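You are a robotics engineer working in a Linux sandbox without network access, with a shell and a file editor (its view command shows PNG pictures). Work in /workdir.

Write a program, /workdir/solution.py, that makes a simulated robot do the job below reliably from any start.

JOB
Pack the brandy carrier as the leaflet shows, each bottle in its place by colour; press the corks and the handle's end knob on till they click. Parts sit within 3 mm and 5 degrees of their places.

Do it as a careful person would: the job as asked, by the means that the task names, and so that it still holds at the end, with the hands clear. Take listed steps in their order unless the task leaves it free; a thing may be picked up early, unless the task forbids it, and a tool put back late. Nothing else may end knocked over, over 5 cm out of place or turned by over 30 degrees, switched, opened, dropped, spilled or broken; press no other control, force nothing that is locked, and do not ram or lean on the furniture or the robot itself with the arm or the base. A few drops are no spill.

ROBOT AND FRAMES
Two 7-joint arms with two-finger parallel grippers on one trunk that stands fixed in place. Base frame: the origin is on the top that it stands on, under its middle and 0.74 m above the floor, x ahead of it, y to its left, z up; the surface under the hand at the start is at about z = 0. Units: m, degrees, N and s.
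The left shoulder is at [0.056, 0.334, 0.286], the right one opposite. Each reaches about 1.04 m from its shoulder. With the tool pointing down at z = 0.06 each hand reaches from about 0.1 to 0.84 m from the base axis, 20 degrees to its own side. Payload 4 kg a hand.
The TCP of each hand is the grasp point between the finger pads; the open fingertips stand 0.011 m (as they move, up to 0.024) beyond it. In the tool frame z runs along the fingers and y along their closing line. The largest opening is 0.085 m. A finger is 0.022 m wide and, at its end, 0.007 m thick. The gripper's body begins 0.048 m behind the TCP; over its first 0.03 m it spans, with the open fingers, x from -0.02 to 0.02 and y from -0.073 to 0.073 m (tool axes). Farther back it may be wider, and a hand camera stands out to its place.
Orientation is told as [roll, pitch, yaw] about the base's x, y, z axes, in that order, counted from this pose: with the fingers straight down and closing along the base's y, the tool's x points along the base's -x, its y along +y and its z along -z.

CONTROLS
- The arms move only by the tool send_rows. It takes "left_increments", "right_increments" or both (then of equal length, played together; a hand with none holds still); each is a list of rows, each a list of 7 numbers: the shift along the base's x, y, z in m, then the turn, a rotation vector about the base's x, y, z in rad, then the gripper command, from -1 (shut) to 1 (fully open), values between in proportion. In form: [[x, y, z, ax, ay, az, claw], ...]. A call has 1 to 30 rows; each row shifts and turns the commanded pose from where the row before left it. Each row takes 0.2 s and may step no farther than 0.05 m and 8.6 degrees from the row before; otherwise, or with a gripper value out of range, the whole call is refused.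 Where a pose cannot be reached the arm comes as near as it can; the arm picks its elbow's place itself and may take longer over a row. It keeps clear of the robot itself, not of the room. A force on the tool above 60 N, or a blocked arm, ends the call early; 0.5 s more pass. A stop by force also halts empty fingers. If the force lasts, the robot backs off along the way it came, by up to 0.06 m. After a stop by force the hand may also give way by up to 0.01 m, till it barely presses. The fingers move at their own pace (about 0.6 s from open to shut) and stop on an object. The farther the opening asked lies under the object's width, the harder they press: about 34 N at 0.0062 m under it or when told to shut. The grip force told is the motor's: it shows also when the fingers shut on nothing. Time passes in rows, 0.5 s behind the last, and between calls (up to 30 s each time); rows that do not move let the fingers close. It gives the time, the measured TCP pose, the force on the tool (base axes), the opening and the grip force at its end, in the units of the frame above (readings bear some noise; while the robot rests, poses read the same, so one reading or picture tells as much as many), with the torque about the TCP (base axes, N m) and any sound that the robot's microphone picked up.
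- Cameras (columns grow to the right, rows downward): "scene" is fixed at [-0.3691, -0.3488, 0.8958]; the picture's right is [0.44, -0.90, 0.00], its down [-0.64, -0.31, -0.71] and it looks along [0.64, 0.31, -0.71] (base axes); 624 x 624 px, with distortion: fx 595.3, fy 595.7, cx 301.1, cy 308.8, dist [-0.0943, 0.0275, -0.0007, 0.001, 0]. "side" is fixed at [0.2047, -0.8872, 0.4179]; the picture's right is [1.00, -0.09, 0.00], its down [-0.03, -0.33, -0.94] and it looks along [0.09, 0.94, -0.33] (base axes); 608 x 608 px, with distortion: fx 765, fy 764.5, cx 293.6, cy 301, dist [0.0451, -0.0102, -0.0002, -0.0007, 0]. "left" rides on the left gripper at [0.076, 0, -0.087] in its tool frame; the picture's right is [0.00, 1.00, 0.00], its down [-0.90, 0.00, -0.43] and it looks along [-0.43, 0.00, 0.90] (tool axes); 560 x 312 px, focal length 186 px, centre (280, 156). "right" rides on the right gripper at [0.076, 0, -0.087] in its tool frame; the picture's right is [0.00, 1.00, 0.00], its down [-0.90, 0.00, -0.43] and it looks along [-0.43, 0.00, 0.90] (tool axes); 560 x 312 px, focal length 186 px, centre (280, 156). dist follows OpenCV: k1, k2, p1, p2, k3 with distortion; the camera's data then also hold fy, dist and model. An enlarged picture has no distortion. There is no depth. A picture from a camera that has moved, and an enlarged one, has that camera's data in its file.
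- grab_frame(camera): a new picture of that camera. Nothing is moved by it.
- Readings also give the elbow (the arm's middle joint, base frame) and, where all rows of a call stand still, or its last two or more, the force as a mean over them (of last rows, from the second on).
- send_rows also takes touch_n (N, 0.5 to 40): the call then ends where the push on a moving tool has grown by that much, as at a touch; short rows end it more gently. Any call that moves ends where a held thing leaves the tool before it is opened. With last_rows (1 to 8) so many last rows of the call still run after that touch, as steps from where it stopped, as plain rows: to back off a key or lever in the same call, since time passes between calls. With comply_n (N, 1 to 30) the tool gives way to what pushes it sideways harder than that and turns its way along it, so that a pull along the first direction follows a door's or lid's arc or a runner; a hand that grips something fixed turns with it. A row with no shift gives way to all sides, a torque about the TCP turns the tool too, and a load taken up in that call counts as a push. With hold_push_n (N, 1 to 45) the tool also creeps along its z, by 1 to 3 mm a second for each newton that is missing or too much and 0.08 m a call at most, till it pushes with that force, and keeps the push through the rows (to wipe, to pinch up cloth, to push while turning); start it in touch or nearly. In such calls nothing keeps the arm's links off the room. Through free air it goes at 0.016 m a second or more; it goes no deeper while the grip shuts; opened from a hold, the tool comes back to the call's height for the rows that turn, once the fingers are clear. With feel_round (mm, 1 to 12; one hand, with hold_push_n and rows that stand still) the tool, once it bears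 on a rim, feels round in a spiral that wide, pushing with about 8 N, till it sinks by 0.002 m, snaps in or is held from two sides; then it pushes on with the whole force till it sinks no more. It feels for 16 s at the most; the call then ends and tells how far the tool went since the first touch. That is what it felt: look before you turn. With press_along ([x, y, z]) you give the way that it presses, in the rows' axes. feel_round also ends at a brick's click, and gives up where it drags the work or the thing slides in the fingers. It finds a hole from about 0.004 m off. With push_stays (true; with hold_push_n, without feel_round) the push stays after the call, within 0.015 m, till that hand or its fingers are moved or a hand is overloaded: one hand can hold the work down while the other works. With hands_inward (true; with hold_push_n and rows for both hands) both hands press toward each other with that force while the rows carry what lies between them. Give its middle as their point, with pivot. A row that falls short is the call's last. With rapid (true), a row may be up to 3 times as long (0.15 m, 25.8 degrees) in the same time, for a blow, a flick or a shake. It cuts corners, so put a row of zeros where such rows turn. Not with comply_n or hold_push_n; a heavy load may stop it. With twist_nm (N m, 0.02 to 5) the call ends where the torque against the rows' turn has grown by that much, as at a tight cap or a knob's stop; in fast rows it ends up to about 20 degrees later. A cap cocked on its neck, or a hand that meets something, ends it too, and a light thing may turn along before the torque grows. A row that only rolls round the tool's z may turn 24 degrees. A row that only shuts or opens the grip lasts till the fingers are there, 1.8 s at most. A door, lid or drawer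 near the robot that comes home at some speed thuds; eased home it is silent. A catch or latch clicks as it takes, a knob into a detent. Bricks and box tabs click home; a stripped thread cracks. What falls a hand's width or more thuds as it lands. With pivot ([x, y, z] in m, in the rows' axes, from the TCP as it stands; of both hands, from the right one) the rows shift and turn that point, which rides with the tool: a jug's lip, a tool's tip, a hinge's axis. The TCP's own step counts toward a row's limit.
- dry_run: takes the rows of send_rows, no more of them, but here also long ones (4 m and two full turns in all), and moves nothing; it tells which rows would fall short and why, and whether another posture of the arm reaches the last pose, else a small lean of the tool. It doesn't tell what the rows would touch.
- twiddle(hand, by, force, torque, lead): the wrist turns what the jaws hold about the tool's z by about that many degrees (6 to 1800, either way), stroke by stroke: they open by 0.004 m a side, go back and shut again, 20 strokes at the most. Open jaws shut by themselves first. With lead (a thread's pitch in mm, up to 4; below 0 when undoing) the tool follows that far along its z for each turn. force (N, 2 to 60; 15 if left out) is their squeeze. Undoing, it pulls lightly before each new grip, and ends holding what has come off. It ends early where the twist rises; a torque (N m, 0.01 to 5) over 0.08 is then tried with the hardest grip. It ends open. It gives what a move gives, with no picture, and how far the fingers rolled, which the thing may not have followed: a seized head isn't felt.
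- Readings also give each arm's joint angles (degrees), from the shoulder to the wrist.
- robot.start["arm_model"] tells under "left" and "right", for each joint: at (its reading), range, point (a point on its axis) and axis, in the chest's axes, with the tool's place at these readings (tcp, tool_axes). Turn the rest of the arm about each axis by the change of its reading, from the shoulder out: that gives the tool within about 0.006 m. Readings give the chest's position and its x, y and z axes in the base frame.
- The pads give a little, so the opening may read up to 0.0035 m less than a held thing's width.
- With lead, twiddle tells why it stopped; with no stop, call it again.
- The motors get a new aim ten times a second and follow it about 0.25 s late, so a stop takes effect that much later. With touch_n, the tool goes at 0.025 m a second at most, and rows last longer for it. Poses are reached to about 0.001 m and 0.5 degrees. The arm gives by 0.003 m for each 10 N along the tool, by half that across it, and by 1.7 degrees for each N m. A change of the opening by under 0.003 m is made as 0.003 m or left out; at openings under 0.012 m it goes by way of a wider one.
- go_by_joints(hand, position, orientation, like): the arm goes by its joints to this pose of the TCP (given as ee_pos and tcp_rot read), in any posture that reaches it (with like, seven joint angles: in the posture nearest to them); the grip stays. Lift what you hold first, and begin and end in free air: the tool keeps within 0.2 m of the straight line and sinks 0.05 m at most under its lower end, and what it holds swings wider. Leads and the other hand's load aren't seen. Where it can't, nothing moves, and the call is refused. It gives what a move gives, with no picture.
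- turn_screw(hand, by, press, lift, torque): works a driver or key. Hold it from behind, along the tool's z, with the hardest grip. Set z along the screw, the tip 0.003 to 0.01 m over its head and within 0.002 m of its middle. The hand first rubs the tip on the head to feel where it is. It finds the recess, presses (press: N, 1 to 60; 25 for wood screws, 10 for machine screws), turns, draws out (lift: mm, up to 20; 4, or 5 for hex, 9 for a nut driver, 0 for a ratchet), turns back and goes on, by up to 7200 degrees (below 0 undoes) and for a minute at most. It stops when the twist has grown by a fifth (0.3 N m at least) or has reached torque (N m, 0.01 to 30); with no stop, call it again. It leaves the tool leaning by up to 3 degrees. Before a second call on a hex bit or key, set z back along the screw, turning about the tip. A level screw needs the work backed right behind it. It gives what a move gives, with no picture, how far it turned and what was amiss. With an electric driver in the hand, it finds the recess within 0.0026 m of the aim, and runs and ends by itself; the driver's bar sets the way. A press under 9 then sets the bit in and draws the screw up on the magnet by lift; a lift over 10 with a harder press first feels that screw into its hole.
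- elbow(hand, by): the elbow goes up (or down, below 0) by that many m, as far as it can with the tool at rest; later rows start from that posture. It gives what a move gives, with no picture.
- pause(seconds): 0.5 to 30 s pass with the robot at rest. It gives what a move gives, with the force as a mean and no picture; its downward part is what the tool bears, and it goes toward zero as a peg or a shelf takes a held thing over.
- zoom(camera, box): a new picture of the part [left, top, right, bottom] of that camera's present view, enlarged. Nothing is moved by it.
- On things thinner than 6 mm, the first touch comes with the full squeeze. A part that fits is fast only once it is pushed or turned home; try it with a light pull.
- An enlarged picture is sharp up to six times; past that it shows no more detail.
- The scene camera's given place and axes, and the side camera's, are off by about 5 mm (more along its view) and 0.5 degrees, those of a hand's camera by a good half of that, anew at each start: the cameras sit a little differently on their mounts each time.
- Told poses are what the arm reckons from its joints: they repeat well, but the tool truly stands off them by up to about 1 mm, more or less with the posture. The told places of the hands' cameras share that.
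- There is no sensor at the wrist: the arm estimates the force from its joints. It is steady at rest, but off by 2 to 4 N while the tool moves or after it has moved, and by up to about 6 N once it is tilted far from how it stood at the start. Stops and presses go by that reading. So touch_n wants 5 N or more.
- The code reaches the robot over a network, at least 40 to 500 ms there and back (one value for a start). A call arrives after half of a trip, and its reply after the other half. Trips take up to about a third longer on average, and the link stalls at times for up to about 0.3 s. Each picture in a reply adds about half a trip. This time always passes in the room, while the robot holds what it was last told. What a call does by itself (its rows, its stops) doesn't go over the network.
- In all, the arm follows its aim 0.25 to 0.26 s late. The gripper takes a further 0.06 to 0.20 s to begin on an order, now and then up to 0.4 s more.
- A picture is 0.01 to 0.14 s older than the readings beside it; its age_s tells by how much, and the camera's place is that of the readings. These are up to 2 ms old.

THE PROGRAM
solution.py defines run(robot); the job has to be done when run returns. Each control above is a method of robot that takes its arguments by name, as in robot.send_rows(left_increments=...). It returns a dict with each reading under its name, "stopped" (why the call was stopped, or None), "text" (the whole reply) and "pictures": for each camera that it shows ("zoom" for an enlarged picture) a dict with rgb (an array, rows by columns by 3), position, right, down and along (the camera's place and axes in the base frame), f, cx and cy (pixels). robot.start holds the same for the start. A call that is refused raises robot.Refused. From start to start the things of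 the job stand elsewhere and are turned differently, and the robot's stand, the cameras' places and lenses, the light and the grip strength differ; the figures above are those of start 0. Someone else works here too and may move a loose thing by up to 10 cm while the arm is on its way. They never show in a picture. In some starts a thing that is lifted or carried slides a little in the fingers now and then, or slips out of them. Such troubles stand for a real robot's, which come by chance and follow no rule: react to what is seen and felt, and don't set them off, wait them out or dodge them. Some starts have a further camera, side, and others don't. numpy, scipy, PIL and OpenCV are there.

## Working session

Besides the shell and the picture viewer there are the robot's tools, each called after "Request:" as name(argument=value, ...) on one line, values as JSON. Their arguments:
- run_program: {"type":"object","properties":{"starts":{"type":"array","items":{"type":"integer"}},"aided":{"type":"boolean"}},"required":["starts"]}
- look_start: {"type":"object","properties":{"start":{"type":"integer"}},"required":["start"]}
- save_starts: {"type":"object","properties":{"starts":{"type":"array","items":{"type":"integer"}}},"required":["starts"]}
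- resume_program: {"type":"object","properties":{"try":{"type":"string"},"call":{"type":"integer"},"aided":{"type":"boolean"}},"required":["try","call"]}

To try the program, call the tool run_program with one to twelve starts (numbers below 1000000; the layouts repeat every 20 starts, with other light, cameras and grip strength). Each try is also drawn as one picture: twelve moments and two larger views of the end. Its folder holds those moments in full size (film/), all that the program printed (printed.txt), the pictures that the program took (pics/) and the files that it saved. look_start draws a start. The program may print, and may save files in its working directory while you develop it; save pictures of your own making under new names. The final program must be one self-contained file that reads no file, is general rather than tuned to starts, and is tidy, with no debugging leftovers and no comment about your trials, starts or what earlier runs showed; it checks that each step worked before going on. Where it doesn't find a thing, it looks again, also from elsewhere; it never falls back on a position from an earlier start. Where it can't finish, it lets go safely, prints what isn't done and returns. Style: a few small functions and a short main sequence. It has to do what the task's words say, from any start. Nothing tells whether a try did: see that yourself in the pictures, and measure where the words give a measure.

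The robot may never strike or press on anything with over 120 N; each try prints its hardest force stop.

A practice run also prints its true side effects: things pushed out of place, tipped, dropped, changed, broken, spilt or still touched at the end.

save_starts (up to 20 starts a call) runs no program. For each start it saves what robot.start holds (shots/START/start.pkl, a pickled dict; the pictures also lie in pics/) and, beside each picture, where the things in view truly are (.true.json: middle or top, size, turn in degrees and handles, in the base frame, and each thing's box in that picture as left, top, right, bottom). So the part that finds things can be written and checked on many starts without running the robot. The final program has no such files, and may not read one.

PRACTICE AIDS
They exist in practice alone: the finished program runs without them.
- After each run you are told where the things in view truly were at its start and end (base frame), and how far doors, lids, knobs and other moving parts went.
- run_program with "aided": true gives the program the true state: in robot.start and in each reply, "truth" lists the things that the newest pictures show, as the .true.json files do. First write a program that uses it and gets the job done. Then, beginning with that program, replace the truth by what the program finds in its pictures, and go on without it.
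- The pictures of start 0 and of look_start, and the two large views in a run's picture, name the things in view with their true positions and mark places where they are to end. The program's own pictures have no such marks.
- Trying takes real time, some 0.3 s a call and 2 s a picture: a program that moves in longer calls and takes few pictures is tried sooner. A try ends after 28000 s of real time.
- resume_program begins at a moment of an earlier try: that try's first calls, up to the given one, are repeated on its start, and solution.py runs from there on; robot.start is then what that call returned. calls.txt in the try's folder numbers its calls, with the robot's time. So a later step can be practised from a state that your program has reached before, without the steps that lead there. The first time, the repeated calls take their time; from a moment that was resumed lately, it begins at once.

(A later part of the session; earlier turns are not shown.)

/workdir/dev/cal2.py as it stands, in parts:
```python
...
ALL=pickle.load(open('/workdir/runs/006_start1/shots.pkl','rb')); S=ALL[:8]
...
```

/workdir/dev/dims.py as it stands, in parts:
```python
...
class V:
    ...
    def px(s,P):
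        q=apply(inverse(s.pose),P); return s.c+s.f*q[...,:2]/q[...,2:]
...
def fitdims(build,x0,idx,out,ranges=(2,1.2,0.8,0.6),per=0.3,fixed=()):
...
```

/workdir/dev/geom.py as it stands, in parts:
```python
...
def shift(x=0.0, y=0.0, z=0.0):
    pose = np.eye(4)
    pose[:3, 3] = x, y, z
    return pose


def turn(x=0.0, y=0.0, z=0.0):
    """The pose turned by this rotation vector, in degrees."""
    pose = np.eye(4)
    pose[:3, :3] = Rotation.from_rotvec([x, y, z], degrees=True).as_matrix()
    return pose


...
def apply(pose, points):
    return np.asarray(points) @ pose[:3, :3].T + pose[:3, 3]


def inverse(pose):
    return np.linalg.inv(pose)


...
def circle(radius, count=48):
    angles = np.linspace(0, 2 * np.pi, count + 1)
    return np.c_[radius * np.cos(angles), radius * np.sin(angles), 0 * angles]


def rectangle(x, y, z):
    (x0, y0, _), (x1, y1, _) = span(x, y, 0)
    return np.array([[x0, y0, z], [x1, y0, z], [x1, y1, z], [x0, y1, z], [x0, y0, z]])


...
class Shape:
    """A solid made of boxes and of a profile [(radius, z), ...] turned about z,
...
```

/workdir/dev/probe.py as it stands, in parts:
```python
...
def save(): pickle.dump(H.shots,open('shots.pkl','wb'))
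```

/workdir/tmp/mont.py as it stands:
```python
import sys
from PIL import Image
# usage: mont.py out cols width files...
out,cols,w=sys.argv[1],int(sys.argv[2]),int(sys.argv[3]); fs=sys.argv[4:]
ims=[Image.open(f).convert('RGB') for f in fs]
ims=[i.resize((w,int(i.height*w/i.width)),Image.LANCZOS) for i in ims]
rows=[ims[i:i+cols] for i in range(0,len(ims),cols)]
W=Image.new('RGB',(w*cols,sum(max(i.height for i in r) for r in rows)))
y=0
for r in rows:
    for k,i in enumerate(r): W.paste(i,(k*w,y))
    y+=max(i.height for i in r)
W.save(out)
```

View /workdir/tmp/m.png

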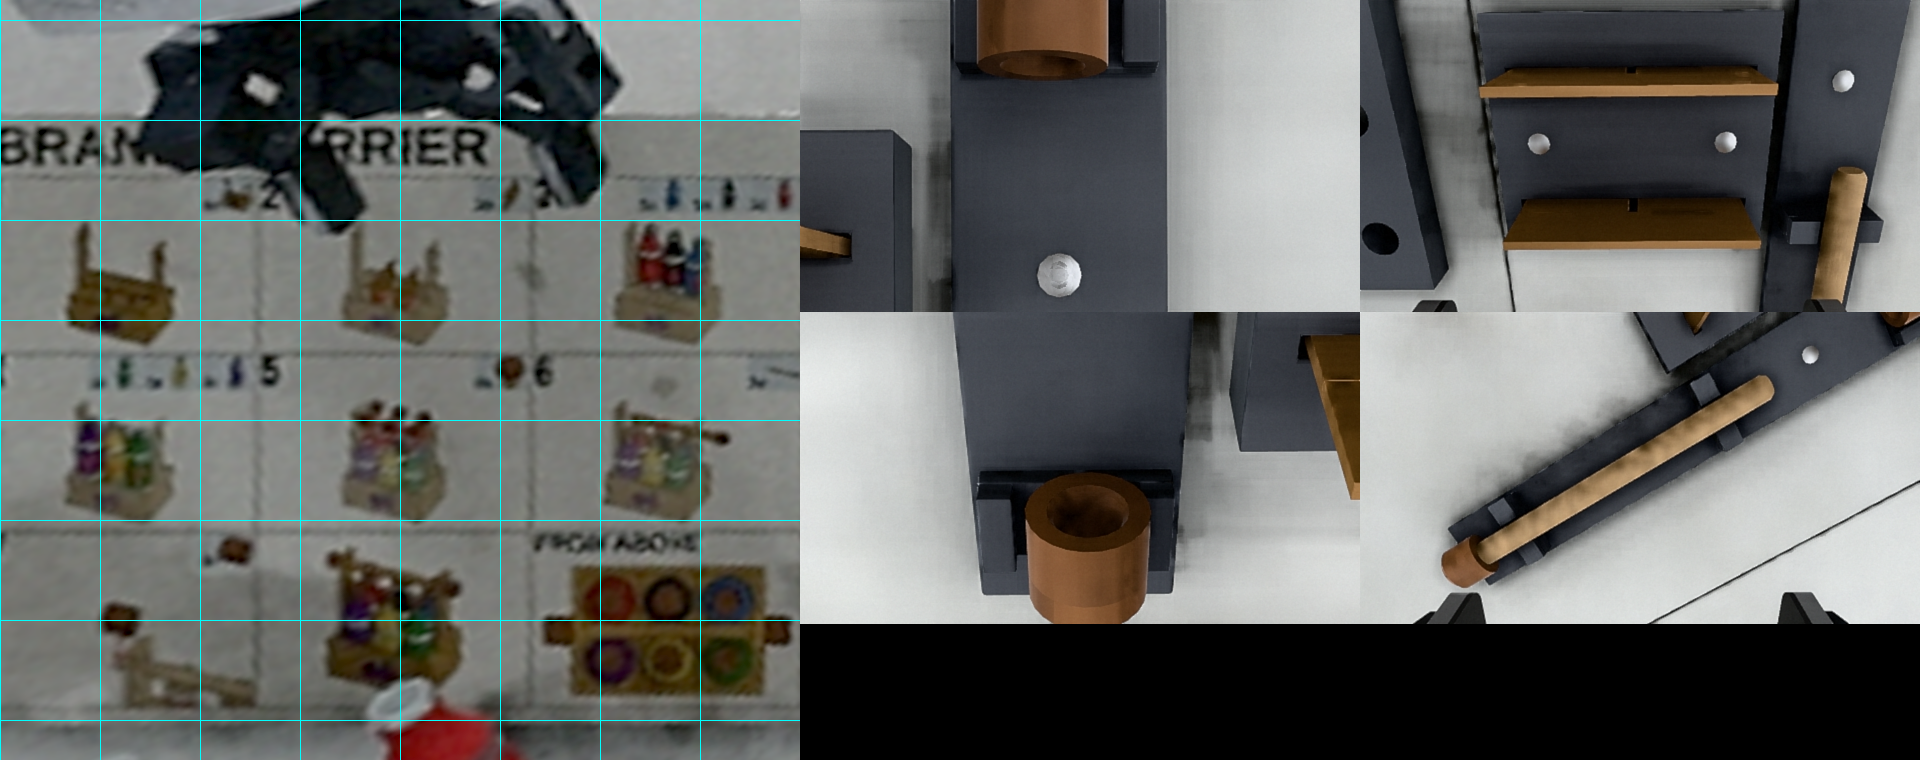

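```bash
cd /workdir && cat > dev/dims3.py <<'EOF'
from dims import *
import cal3,dims
def turned(prof,rings=()):
    return Shape(profile=prof,edges=[apply(shift(z=z),circle(r,32)) for r,z in list(prof)+list(rings)])
def knob(x,y,z,r,l,c,rt,rm): return turned([(r,0),(r,l-abs(c)-1e-5),(rt,l)],[(rm,0)]),shift(x,y,z)@turn(x=-90)
fitdims(knob,dict(x=501,y=-97,z=27,r=11,l=20,c=3,rt=9,rm=7.5),[10,11,12,13],'n',ranges=(3,2.5,2,1.5,1,0.6,0.4))
EOF
cd dev && python dims3.py; cd ..; cat > tmp/a.py <<'EOF'
import sys; sys.path.insert(0,'/workdir/dev')
from dims import *
# orthographic rectification of rack views at a height, for measuring
out=[]
for z in (0.020,):
  for i in (8,9,10,11,12,13,14,15,16):
    v=V(ALL[i]); X_,Y_=np.mgrid[0.54:0.36:-0.0005,-0.06:-0.36:-0.0005]; u=v.px(np.stack([X_,Y_,0*X_+z],-1)).astype(np.float32)
    im=cv2.remap(v.rgb,u[...,0],u[...,1],1); im=(255*(im/255)**0.6).astype(np.uint8)
    im[::40,::4]=0,255,0; im[::4,::40]=0,255,0
    out.append(im)
Image.fromarray(np.vstack([np.hstack(out[i:i+3]) for i in (0,3,6)])).save('tmp/m2.png')
EOF
python tmp/a.py; python tmp/mont.py tmp/m.png 2 800 tmp/n[0-3].png
```

```text
{'x': 498.37, 'y': -96.36, 'z': 26.24, 'r': 10.76, 'l': 21.53, 'c': 2.85, 'rt': 7.93, 'rm': 10.73} med 0.045
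[[-0.87  0.19 -0.94  3.81]
 [-0.22  0.47 -1.34  1.19]
 [-0.02 -0.94 -0.75  1.47]]
```

View /workdir/tmp/m.png

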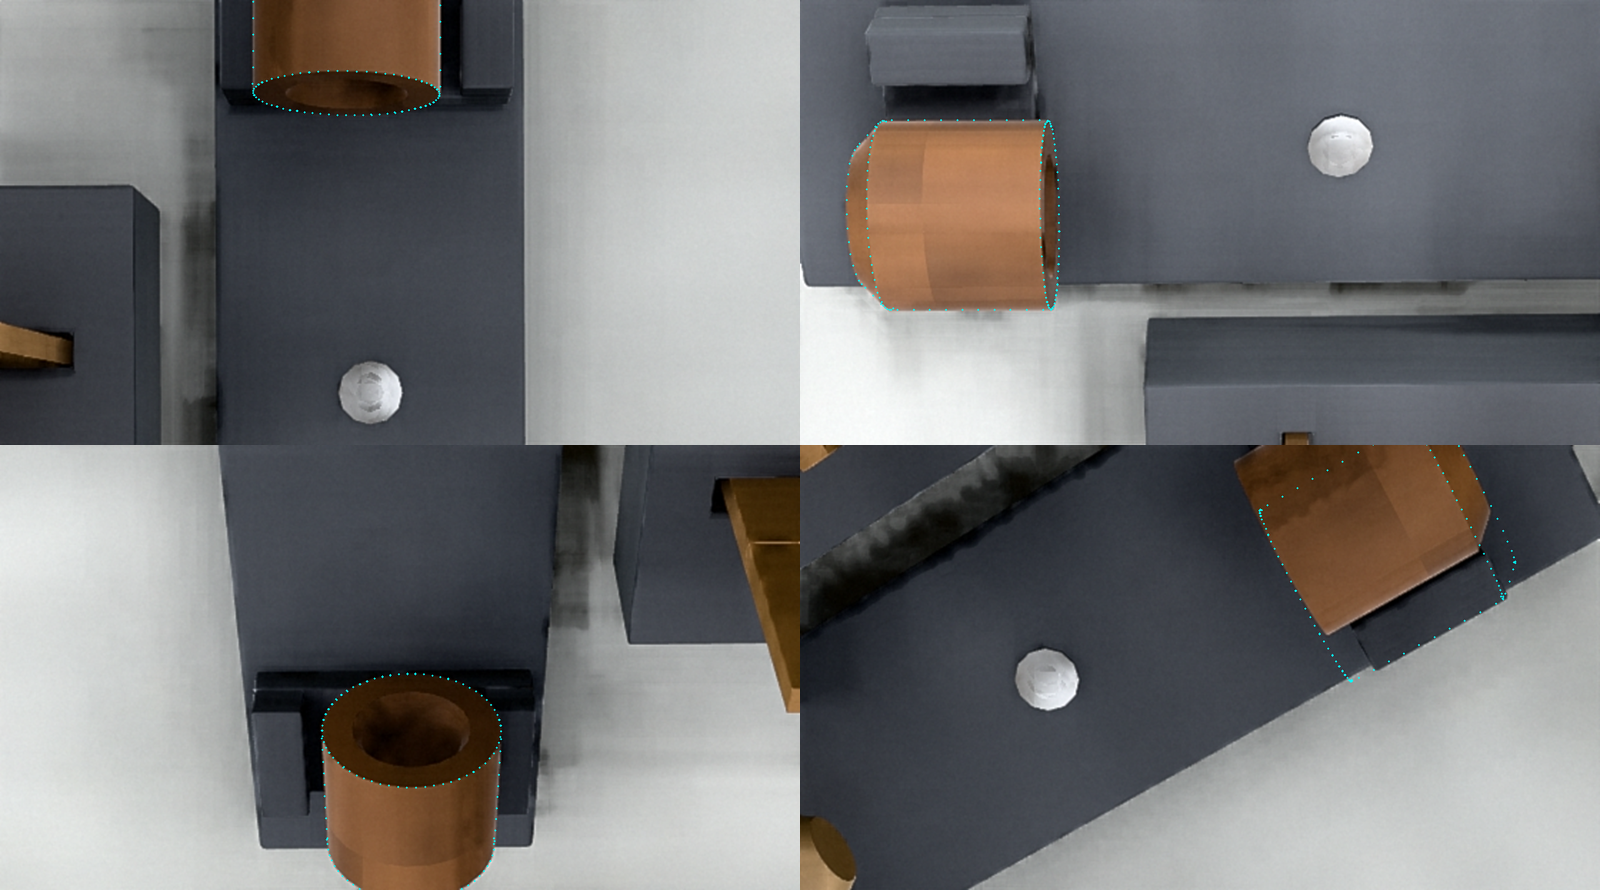

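View /workdir/tmp/m2.png

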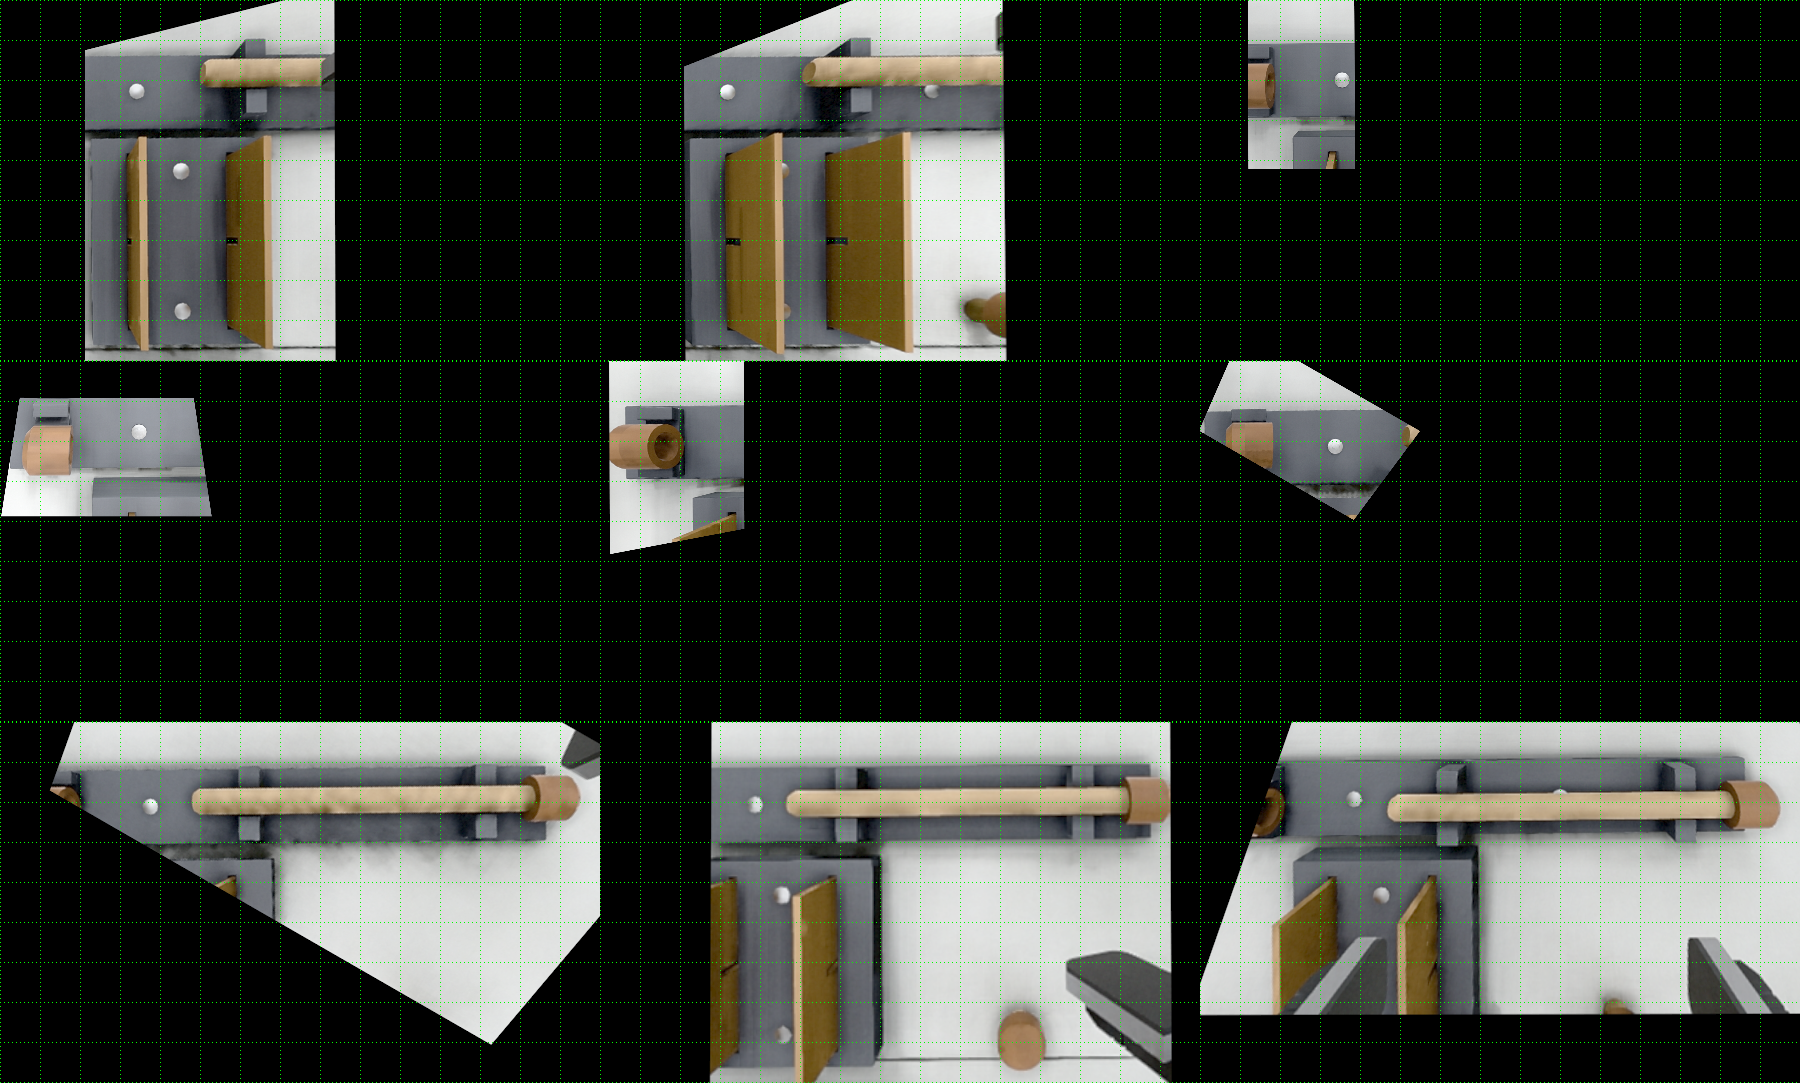

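```bash
cd /workdir && cat > dev/dims4.py <<'EOF'
from dims import *
import dims,json
S=pickle.load(open('/workdir/runs/007_start0/shots.pkl','rb'))
dims.ALL+=[S[10],S[11],S[12]]; n=len(dims.ALL)
T=[t for t in json.load(open('/workdir/shots/0/pics/000_side.true.json'))['things'] if 'bottle' in t['name'] and 'carrier' not in t['name']]
def turned(prof,rings=()):
    return Shape(profile=prof,edges=[apply(shift(z=z),circle(r,32)) for r,z in rings])
def bottle(x,y,z,r,l0,l1,s0,rs,hn,rn,s1):
    return turned([(r,0.002),(r,0.076),(rs,s0),(rn,hn),(rn,0.118)],[(r,l0),(r,l1),(rs,s0),(rn,s1),(rn,0.118)]),shift(x,y,z)
class V0(V):
    def __init__(s,c): super().__init__(c,np.zeros(6) if c['hand']=='side' else X)
dims.V=V0
for i,(nm,px) in enumerate((('sage',(147,46)),('cherry',(150,52)),('walnut',(151,49)))):
    c=dims.ALL[n-3+i]; t=[t for t in T if nm in t['name']][0]['centre']; v=V0(c); k=c['rgb'].shape[1]/300
    d=v.pose[:3,:3]@np.r_[(np.array(px)*k-v.c)/v.f,1]; P=v.pose[:3,3]+d*(t[1]-v.pose[1,3])/d[1]
    fitdims(bottle,dict(x=P[0]*1000,y=P[1]*1000,z=P[2]*1000-118,r=20,l0=19.5,l1=68,s0=79,rs=18.5,hn=95,rn=10.7,s1=112),[n-3+i],'b%d'%i,ranges=(2.5,2,1.5,1,0.8,0.6),per=0.01,fixed=('y',))
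fitdims(bottle,dict(x=439,y=121,z=1.5,r=20,l0=19.5,l1=68,s0=79,rs=18.5,hn=95,rn=10.7,s1=112),[29,30,31],'bb',ranges=(2,1.5,1,0.8,0.6))
EOF
cd dev; python dims4.py | grep med; cd ..; python tmp/mont.py tmp/m.png 3 620 tmp/b00.png tmp/b10.png tmp/b20.png tmp/bb[0-2].png
```

```text
{'x': 99.47, 'y': 204.0, 'z': -8.12, 'r': 20.24, 'l0': 21.82, 'l1': 70.02, 's0': 81.87, 'rs': 18.48, 'hn': 96.4, 'rn': 10.77, 's1': 112.2} med 0.079
{'x': 346.02, 'y': 353.0, 'z': -10.02, 'r': 20.28, 'l0': 21.72, 'l1': 64.52, 's0': 78.97, 'rs': 19.49, 'hn': 96.92, 'rn': 10.78, 's1': 112.17} med 0.092
{'x': 391.24, 'y': 147.0, 'z': -8.97, 'r': 20.22, 'l0': 21.52, 'l1': 69.82, 's0': 81.69, 'rs': 18.54, 'hn': 96.64, 'rn': 10.67, 's1': 112.05} med 0.063
{'x': 438.98, 'y': 121.08, 'z': 1.28, 'r': 20.13, 'l0': 22.04, 'l1': 69.67, 's0': 81.9, 'rs': 18.52, 'hn': 96.44, 'rn': 10.6, 's1': 111.86} med 0.136
```

View /workdir/tmp/m.png

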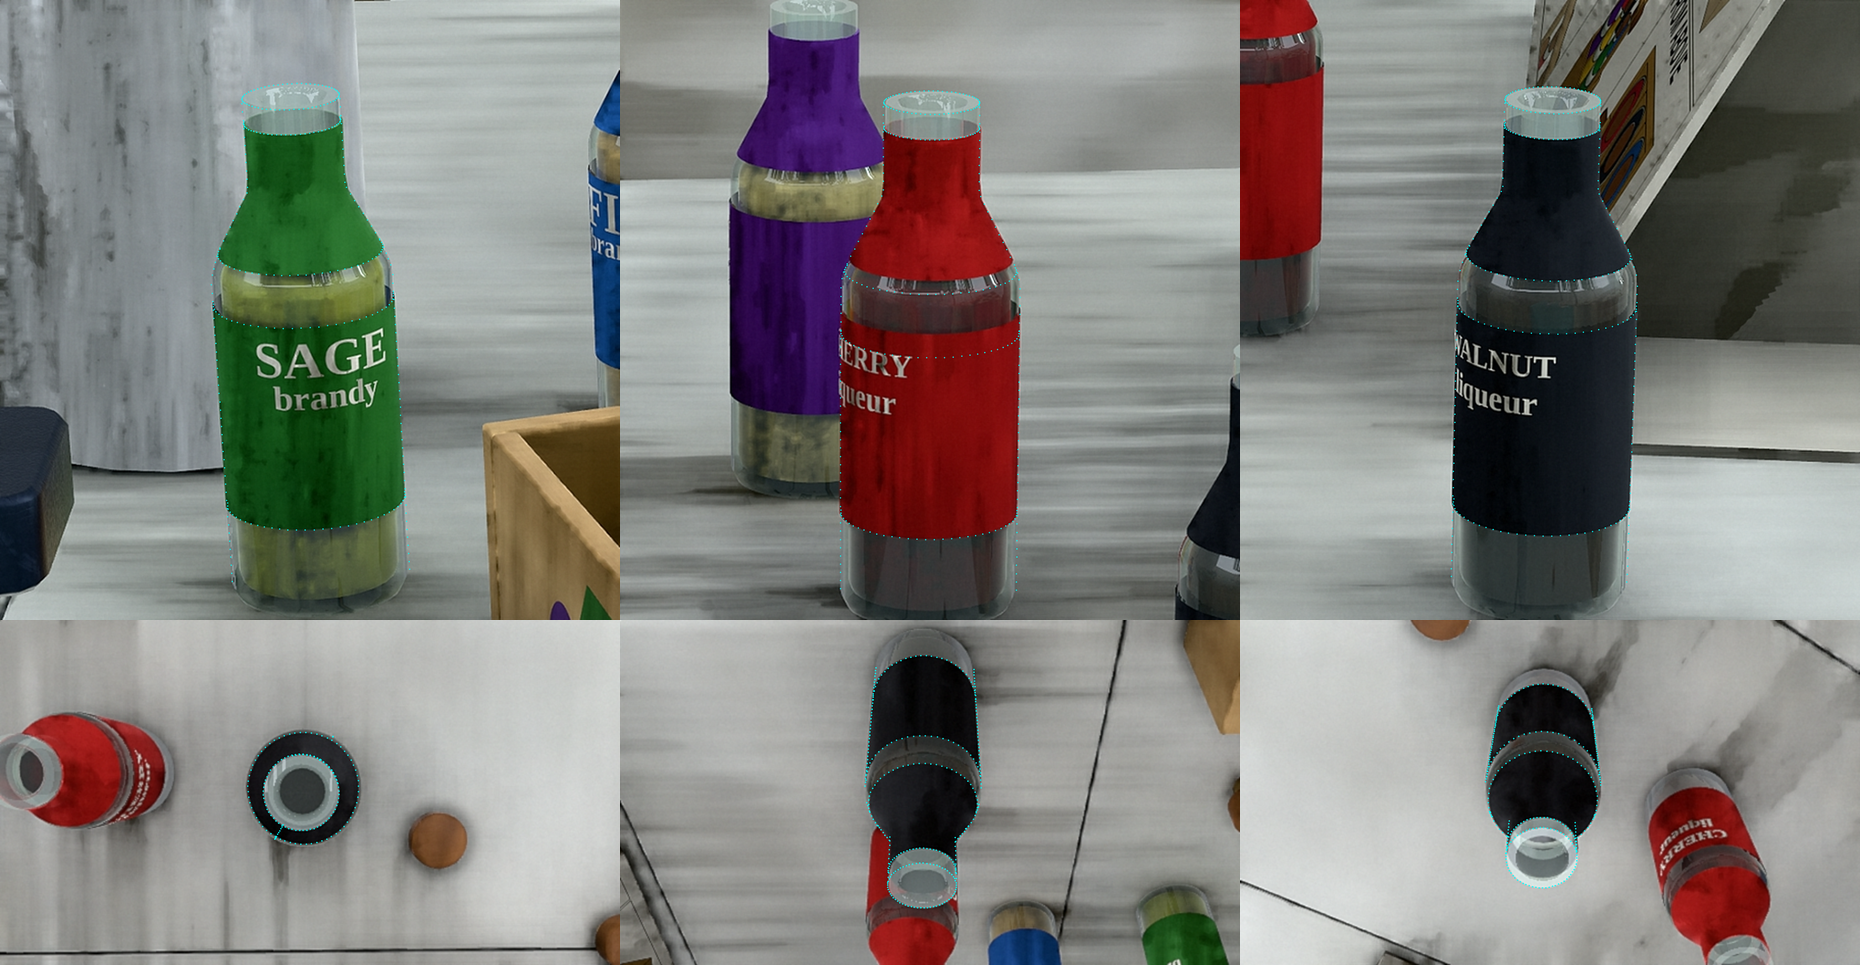

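```bash
cd /workdir
cat > tmp/a.py <<'EOF'
import sys; sys.path.insert(0,'/workdir/dev')
from dims import *
import json
S=pickle.load(open('runs/007_start2/shots.pkl','rb'))
ims=[]
for c in (ALL[32],ALL[33],S[0],pickle.load(open('shots/0/start.pkl','rb'))['pictures']['side']):
    v=V(c,np.zeros(6)); im=cv2.resize((255*(c['rgb']/255)**0.7).astype(np.uint8),None,fx=1.6,fy=1.6)
    L=[apply(shift(z=z),circle(0.05)) for z in (0,0.05,0.1)]+[apply(shift(0.06,s*0.33,z),circle(0.05)) for s in(-1,1) for z in (0,0.15)]+[rectangle((-0.1,0.1),0.03,0.1)]+[np.array([[0,0,0],[0,0,0.3]])]
    for k,l in enumerate(L):
        if apply(inverse(v.pose),l)[:,2].min()>0.02: cv2.polylines(im,[(v.px(l)*1.6).astype(np.int32)],False,(255,0,0) if k<7 else (0,255,0),1)
    ims.append(im[-499:,:896] if im.shape[0]<600 else im[200:699,:896])
Image.fromarray(np.vstack([np.hstack(ims[:2]),np.hstack(ims[2:])])).save('tmp/m.png')
for s in range(20):
    r=pickle.load(open(f'shots/{s}/start.pkl','rb')); print(s,r['left_ee_pos'],r['right_ee_pos'],np.round(r['left_tcp_rot']),np.round(r['right_tcp_rot']))
EOF
python tmp/a.py
```

```text
0 [0.4494, 0.3063, 0.3114] [0.3699, -0.0691, 0.372] [-0. -0. -0.] [0. 0. 0.]
1 [0.4407, 0.1287, 0.2954] [0.4274, -0.1689, 0.3584] [ 0.  0. -0.] [0. 0. 0.]
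2 [0.428, 0.3355, 0.313] [0.3711, -0.0571, 0.3164] [ 0. -0.  0.] [-0.  0.  0.]
3 [0.4423, 0.5106, 0.3481] [0.376, 0.0121, 0.2841] [ 0. -0. -0.] [0. 0. 0.]
4 [0.4579, 0.293, 0.3318] [0.5357, -0.0911, 0.2896] [0. 0. 0.] [0. 0. 0.]
5 [0.4003, 0.2253, 0.2852] [0.5017, -0.209, 0.2661] [0. 0. 0.] [ 0. -0.  0.]
6 [0.4286, 0.1662, 0.269] [0.5012, -0.2105, 0.2994] [0. 0. 0.] [ 0. -0. -0.]
7 [0.4441, 0.1204, 0.2901] [0.46, -0.2891, 0.3238] [ 0. -0.  0.] [0. 0. 0.]
8 [0.4152, 0.197, 0.3553] [0.434, -0.1535, 0.3539] [0. 0. 0.] [ 0.  0. -0.]
9 [0.4567, 0.0526, 0.3748] [0.3492, -0.3003, 0.3746] [0. 0. 0.] [ 0. -0.  0.]
10 [0.3675, 0.0842, 0.3306] [0.4884, -0.2389, 0.3113] [0. 0. 0.] [ 0.  0. -0.]
11 [0.528, 0.2315, 0.2644] [0.4887, -0.2376, 0.3221] [ 0.  0. -0.] [ 0. -0.  0.]
12 [0.4414, 0.3173, 0.2956] [0.4473, -0.1069, 0.2778] [0. 0. 0.] [0. 0. 0.]
13 [0.538, 0.0793, 0.2862] [0.4389, -0.3205, 0.2792] [0. 0. 0.] [ 0.  0. -0.]
14 [0.3314, 0.1779, 0.3682] [0.437, -0.1426, 0.3224] [0. 0. 0.] [0. 0. 0.]
15 [0.4162, 0.1959, 0.3676] [0.4403, -0.1324, 0.3487] [-0.  0.  0.] [0. 0. 0.]
16 [0.4005, 0.2248, 0.3079] [0.5036, -0.2042, 0.2881] [0. 0. 0.] [0. 0. 0.]
17 [0.4573, 0.0428, 0.3621] [0.4112, -0.3559, 0.2682] [ 0.  0. -0.] [-0. -0.  0.]
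18 [0.435, 0.149, 0.2957] [0.4681, -0.3363, 0.2812] [0. 0. 0.] [0. 0. 0.]
19 [0.4674, 0.3537, 0.2773] [0.3731, -0.0439, 0.2872] [0. 0. 0.] [ 0.  0. -0.]
```

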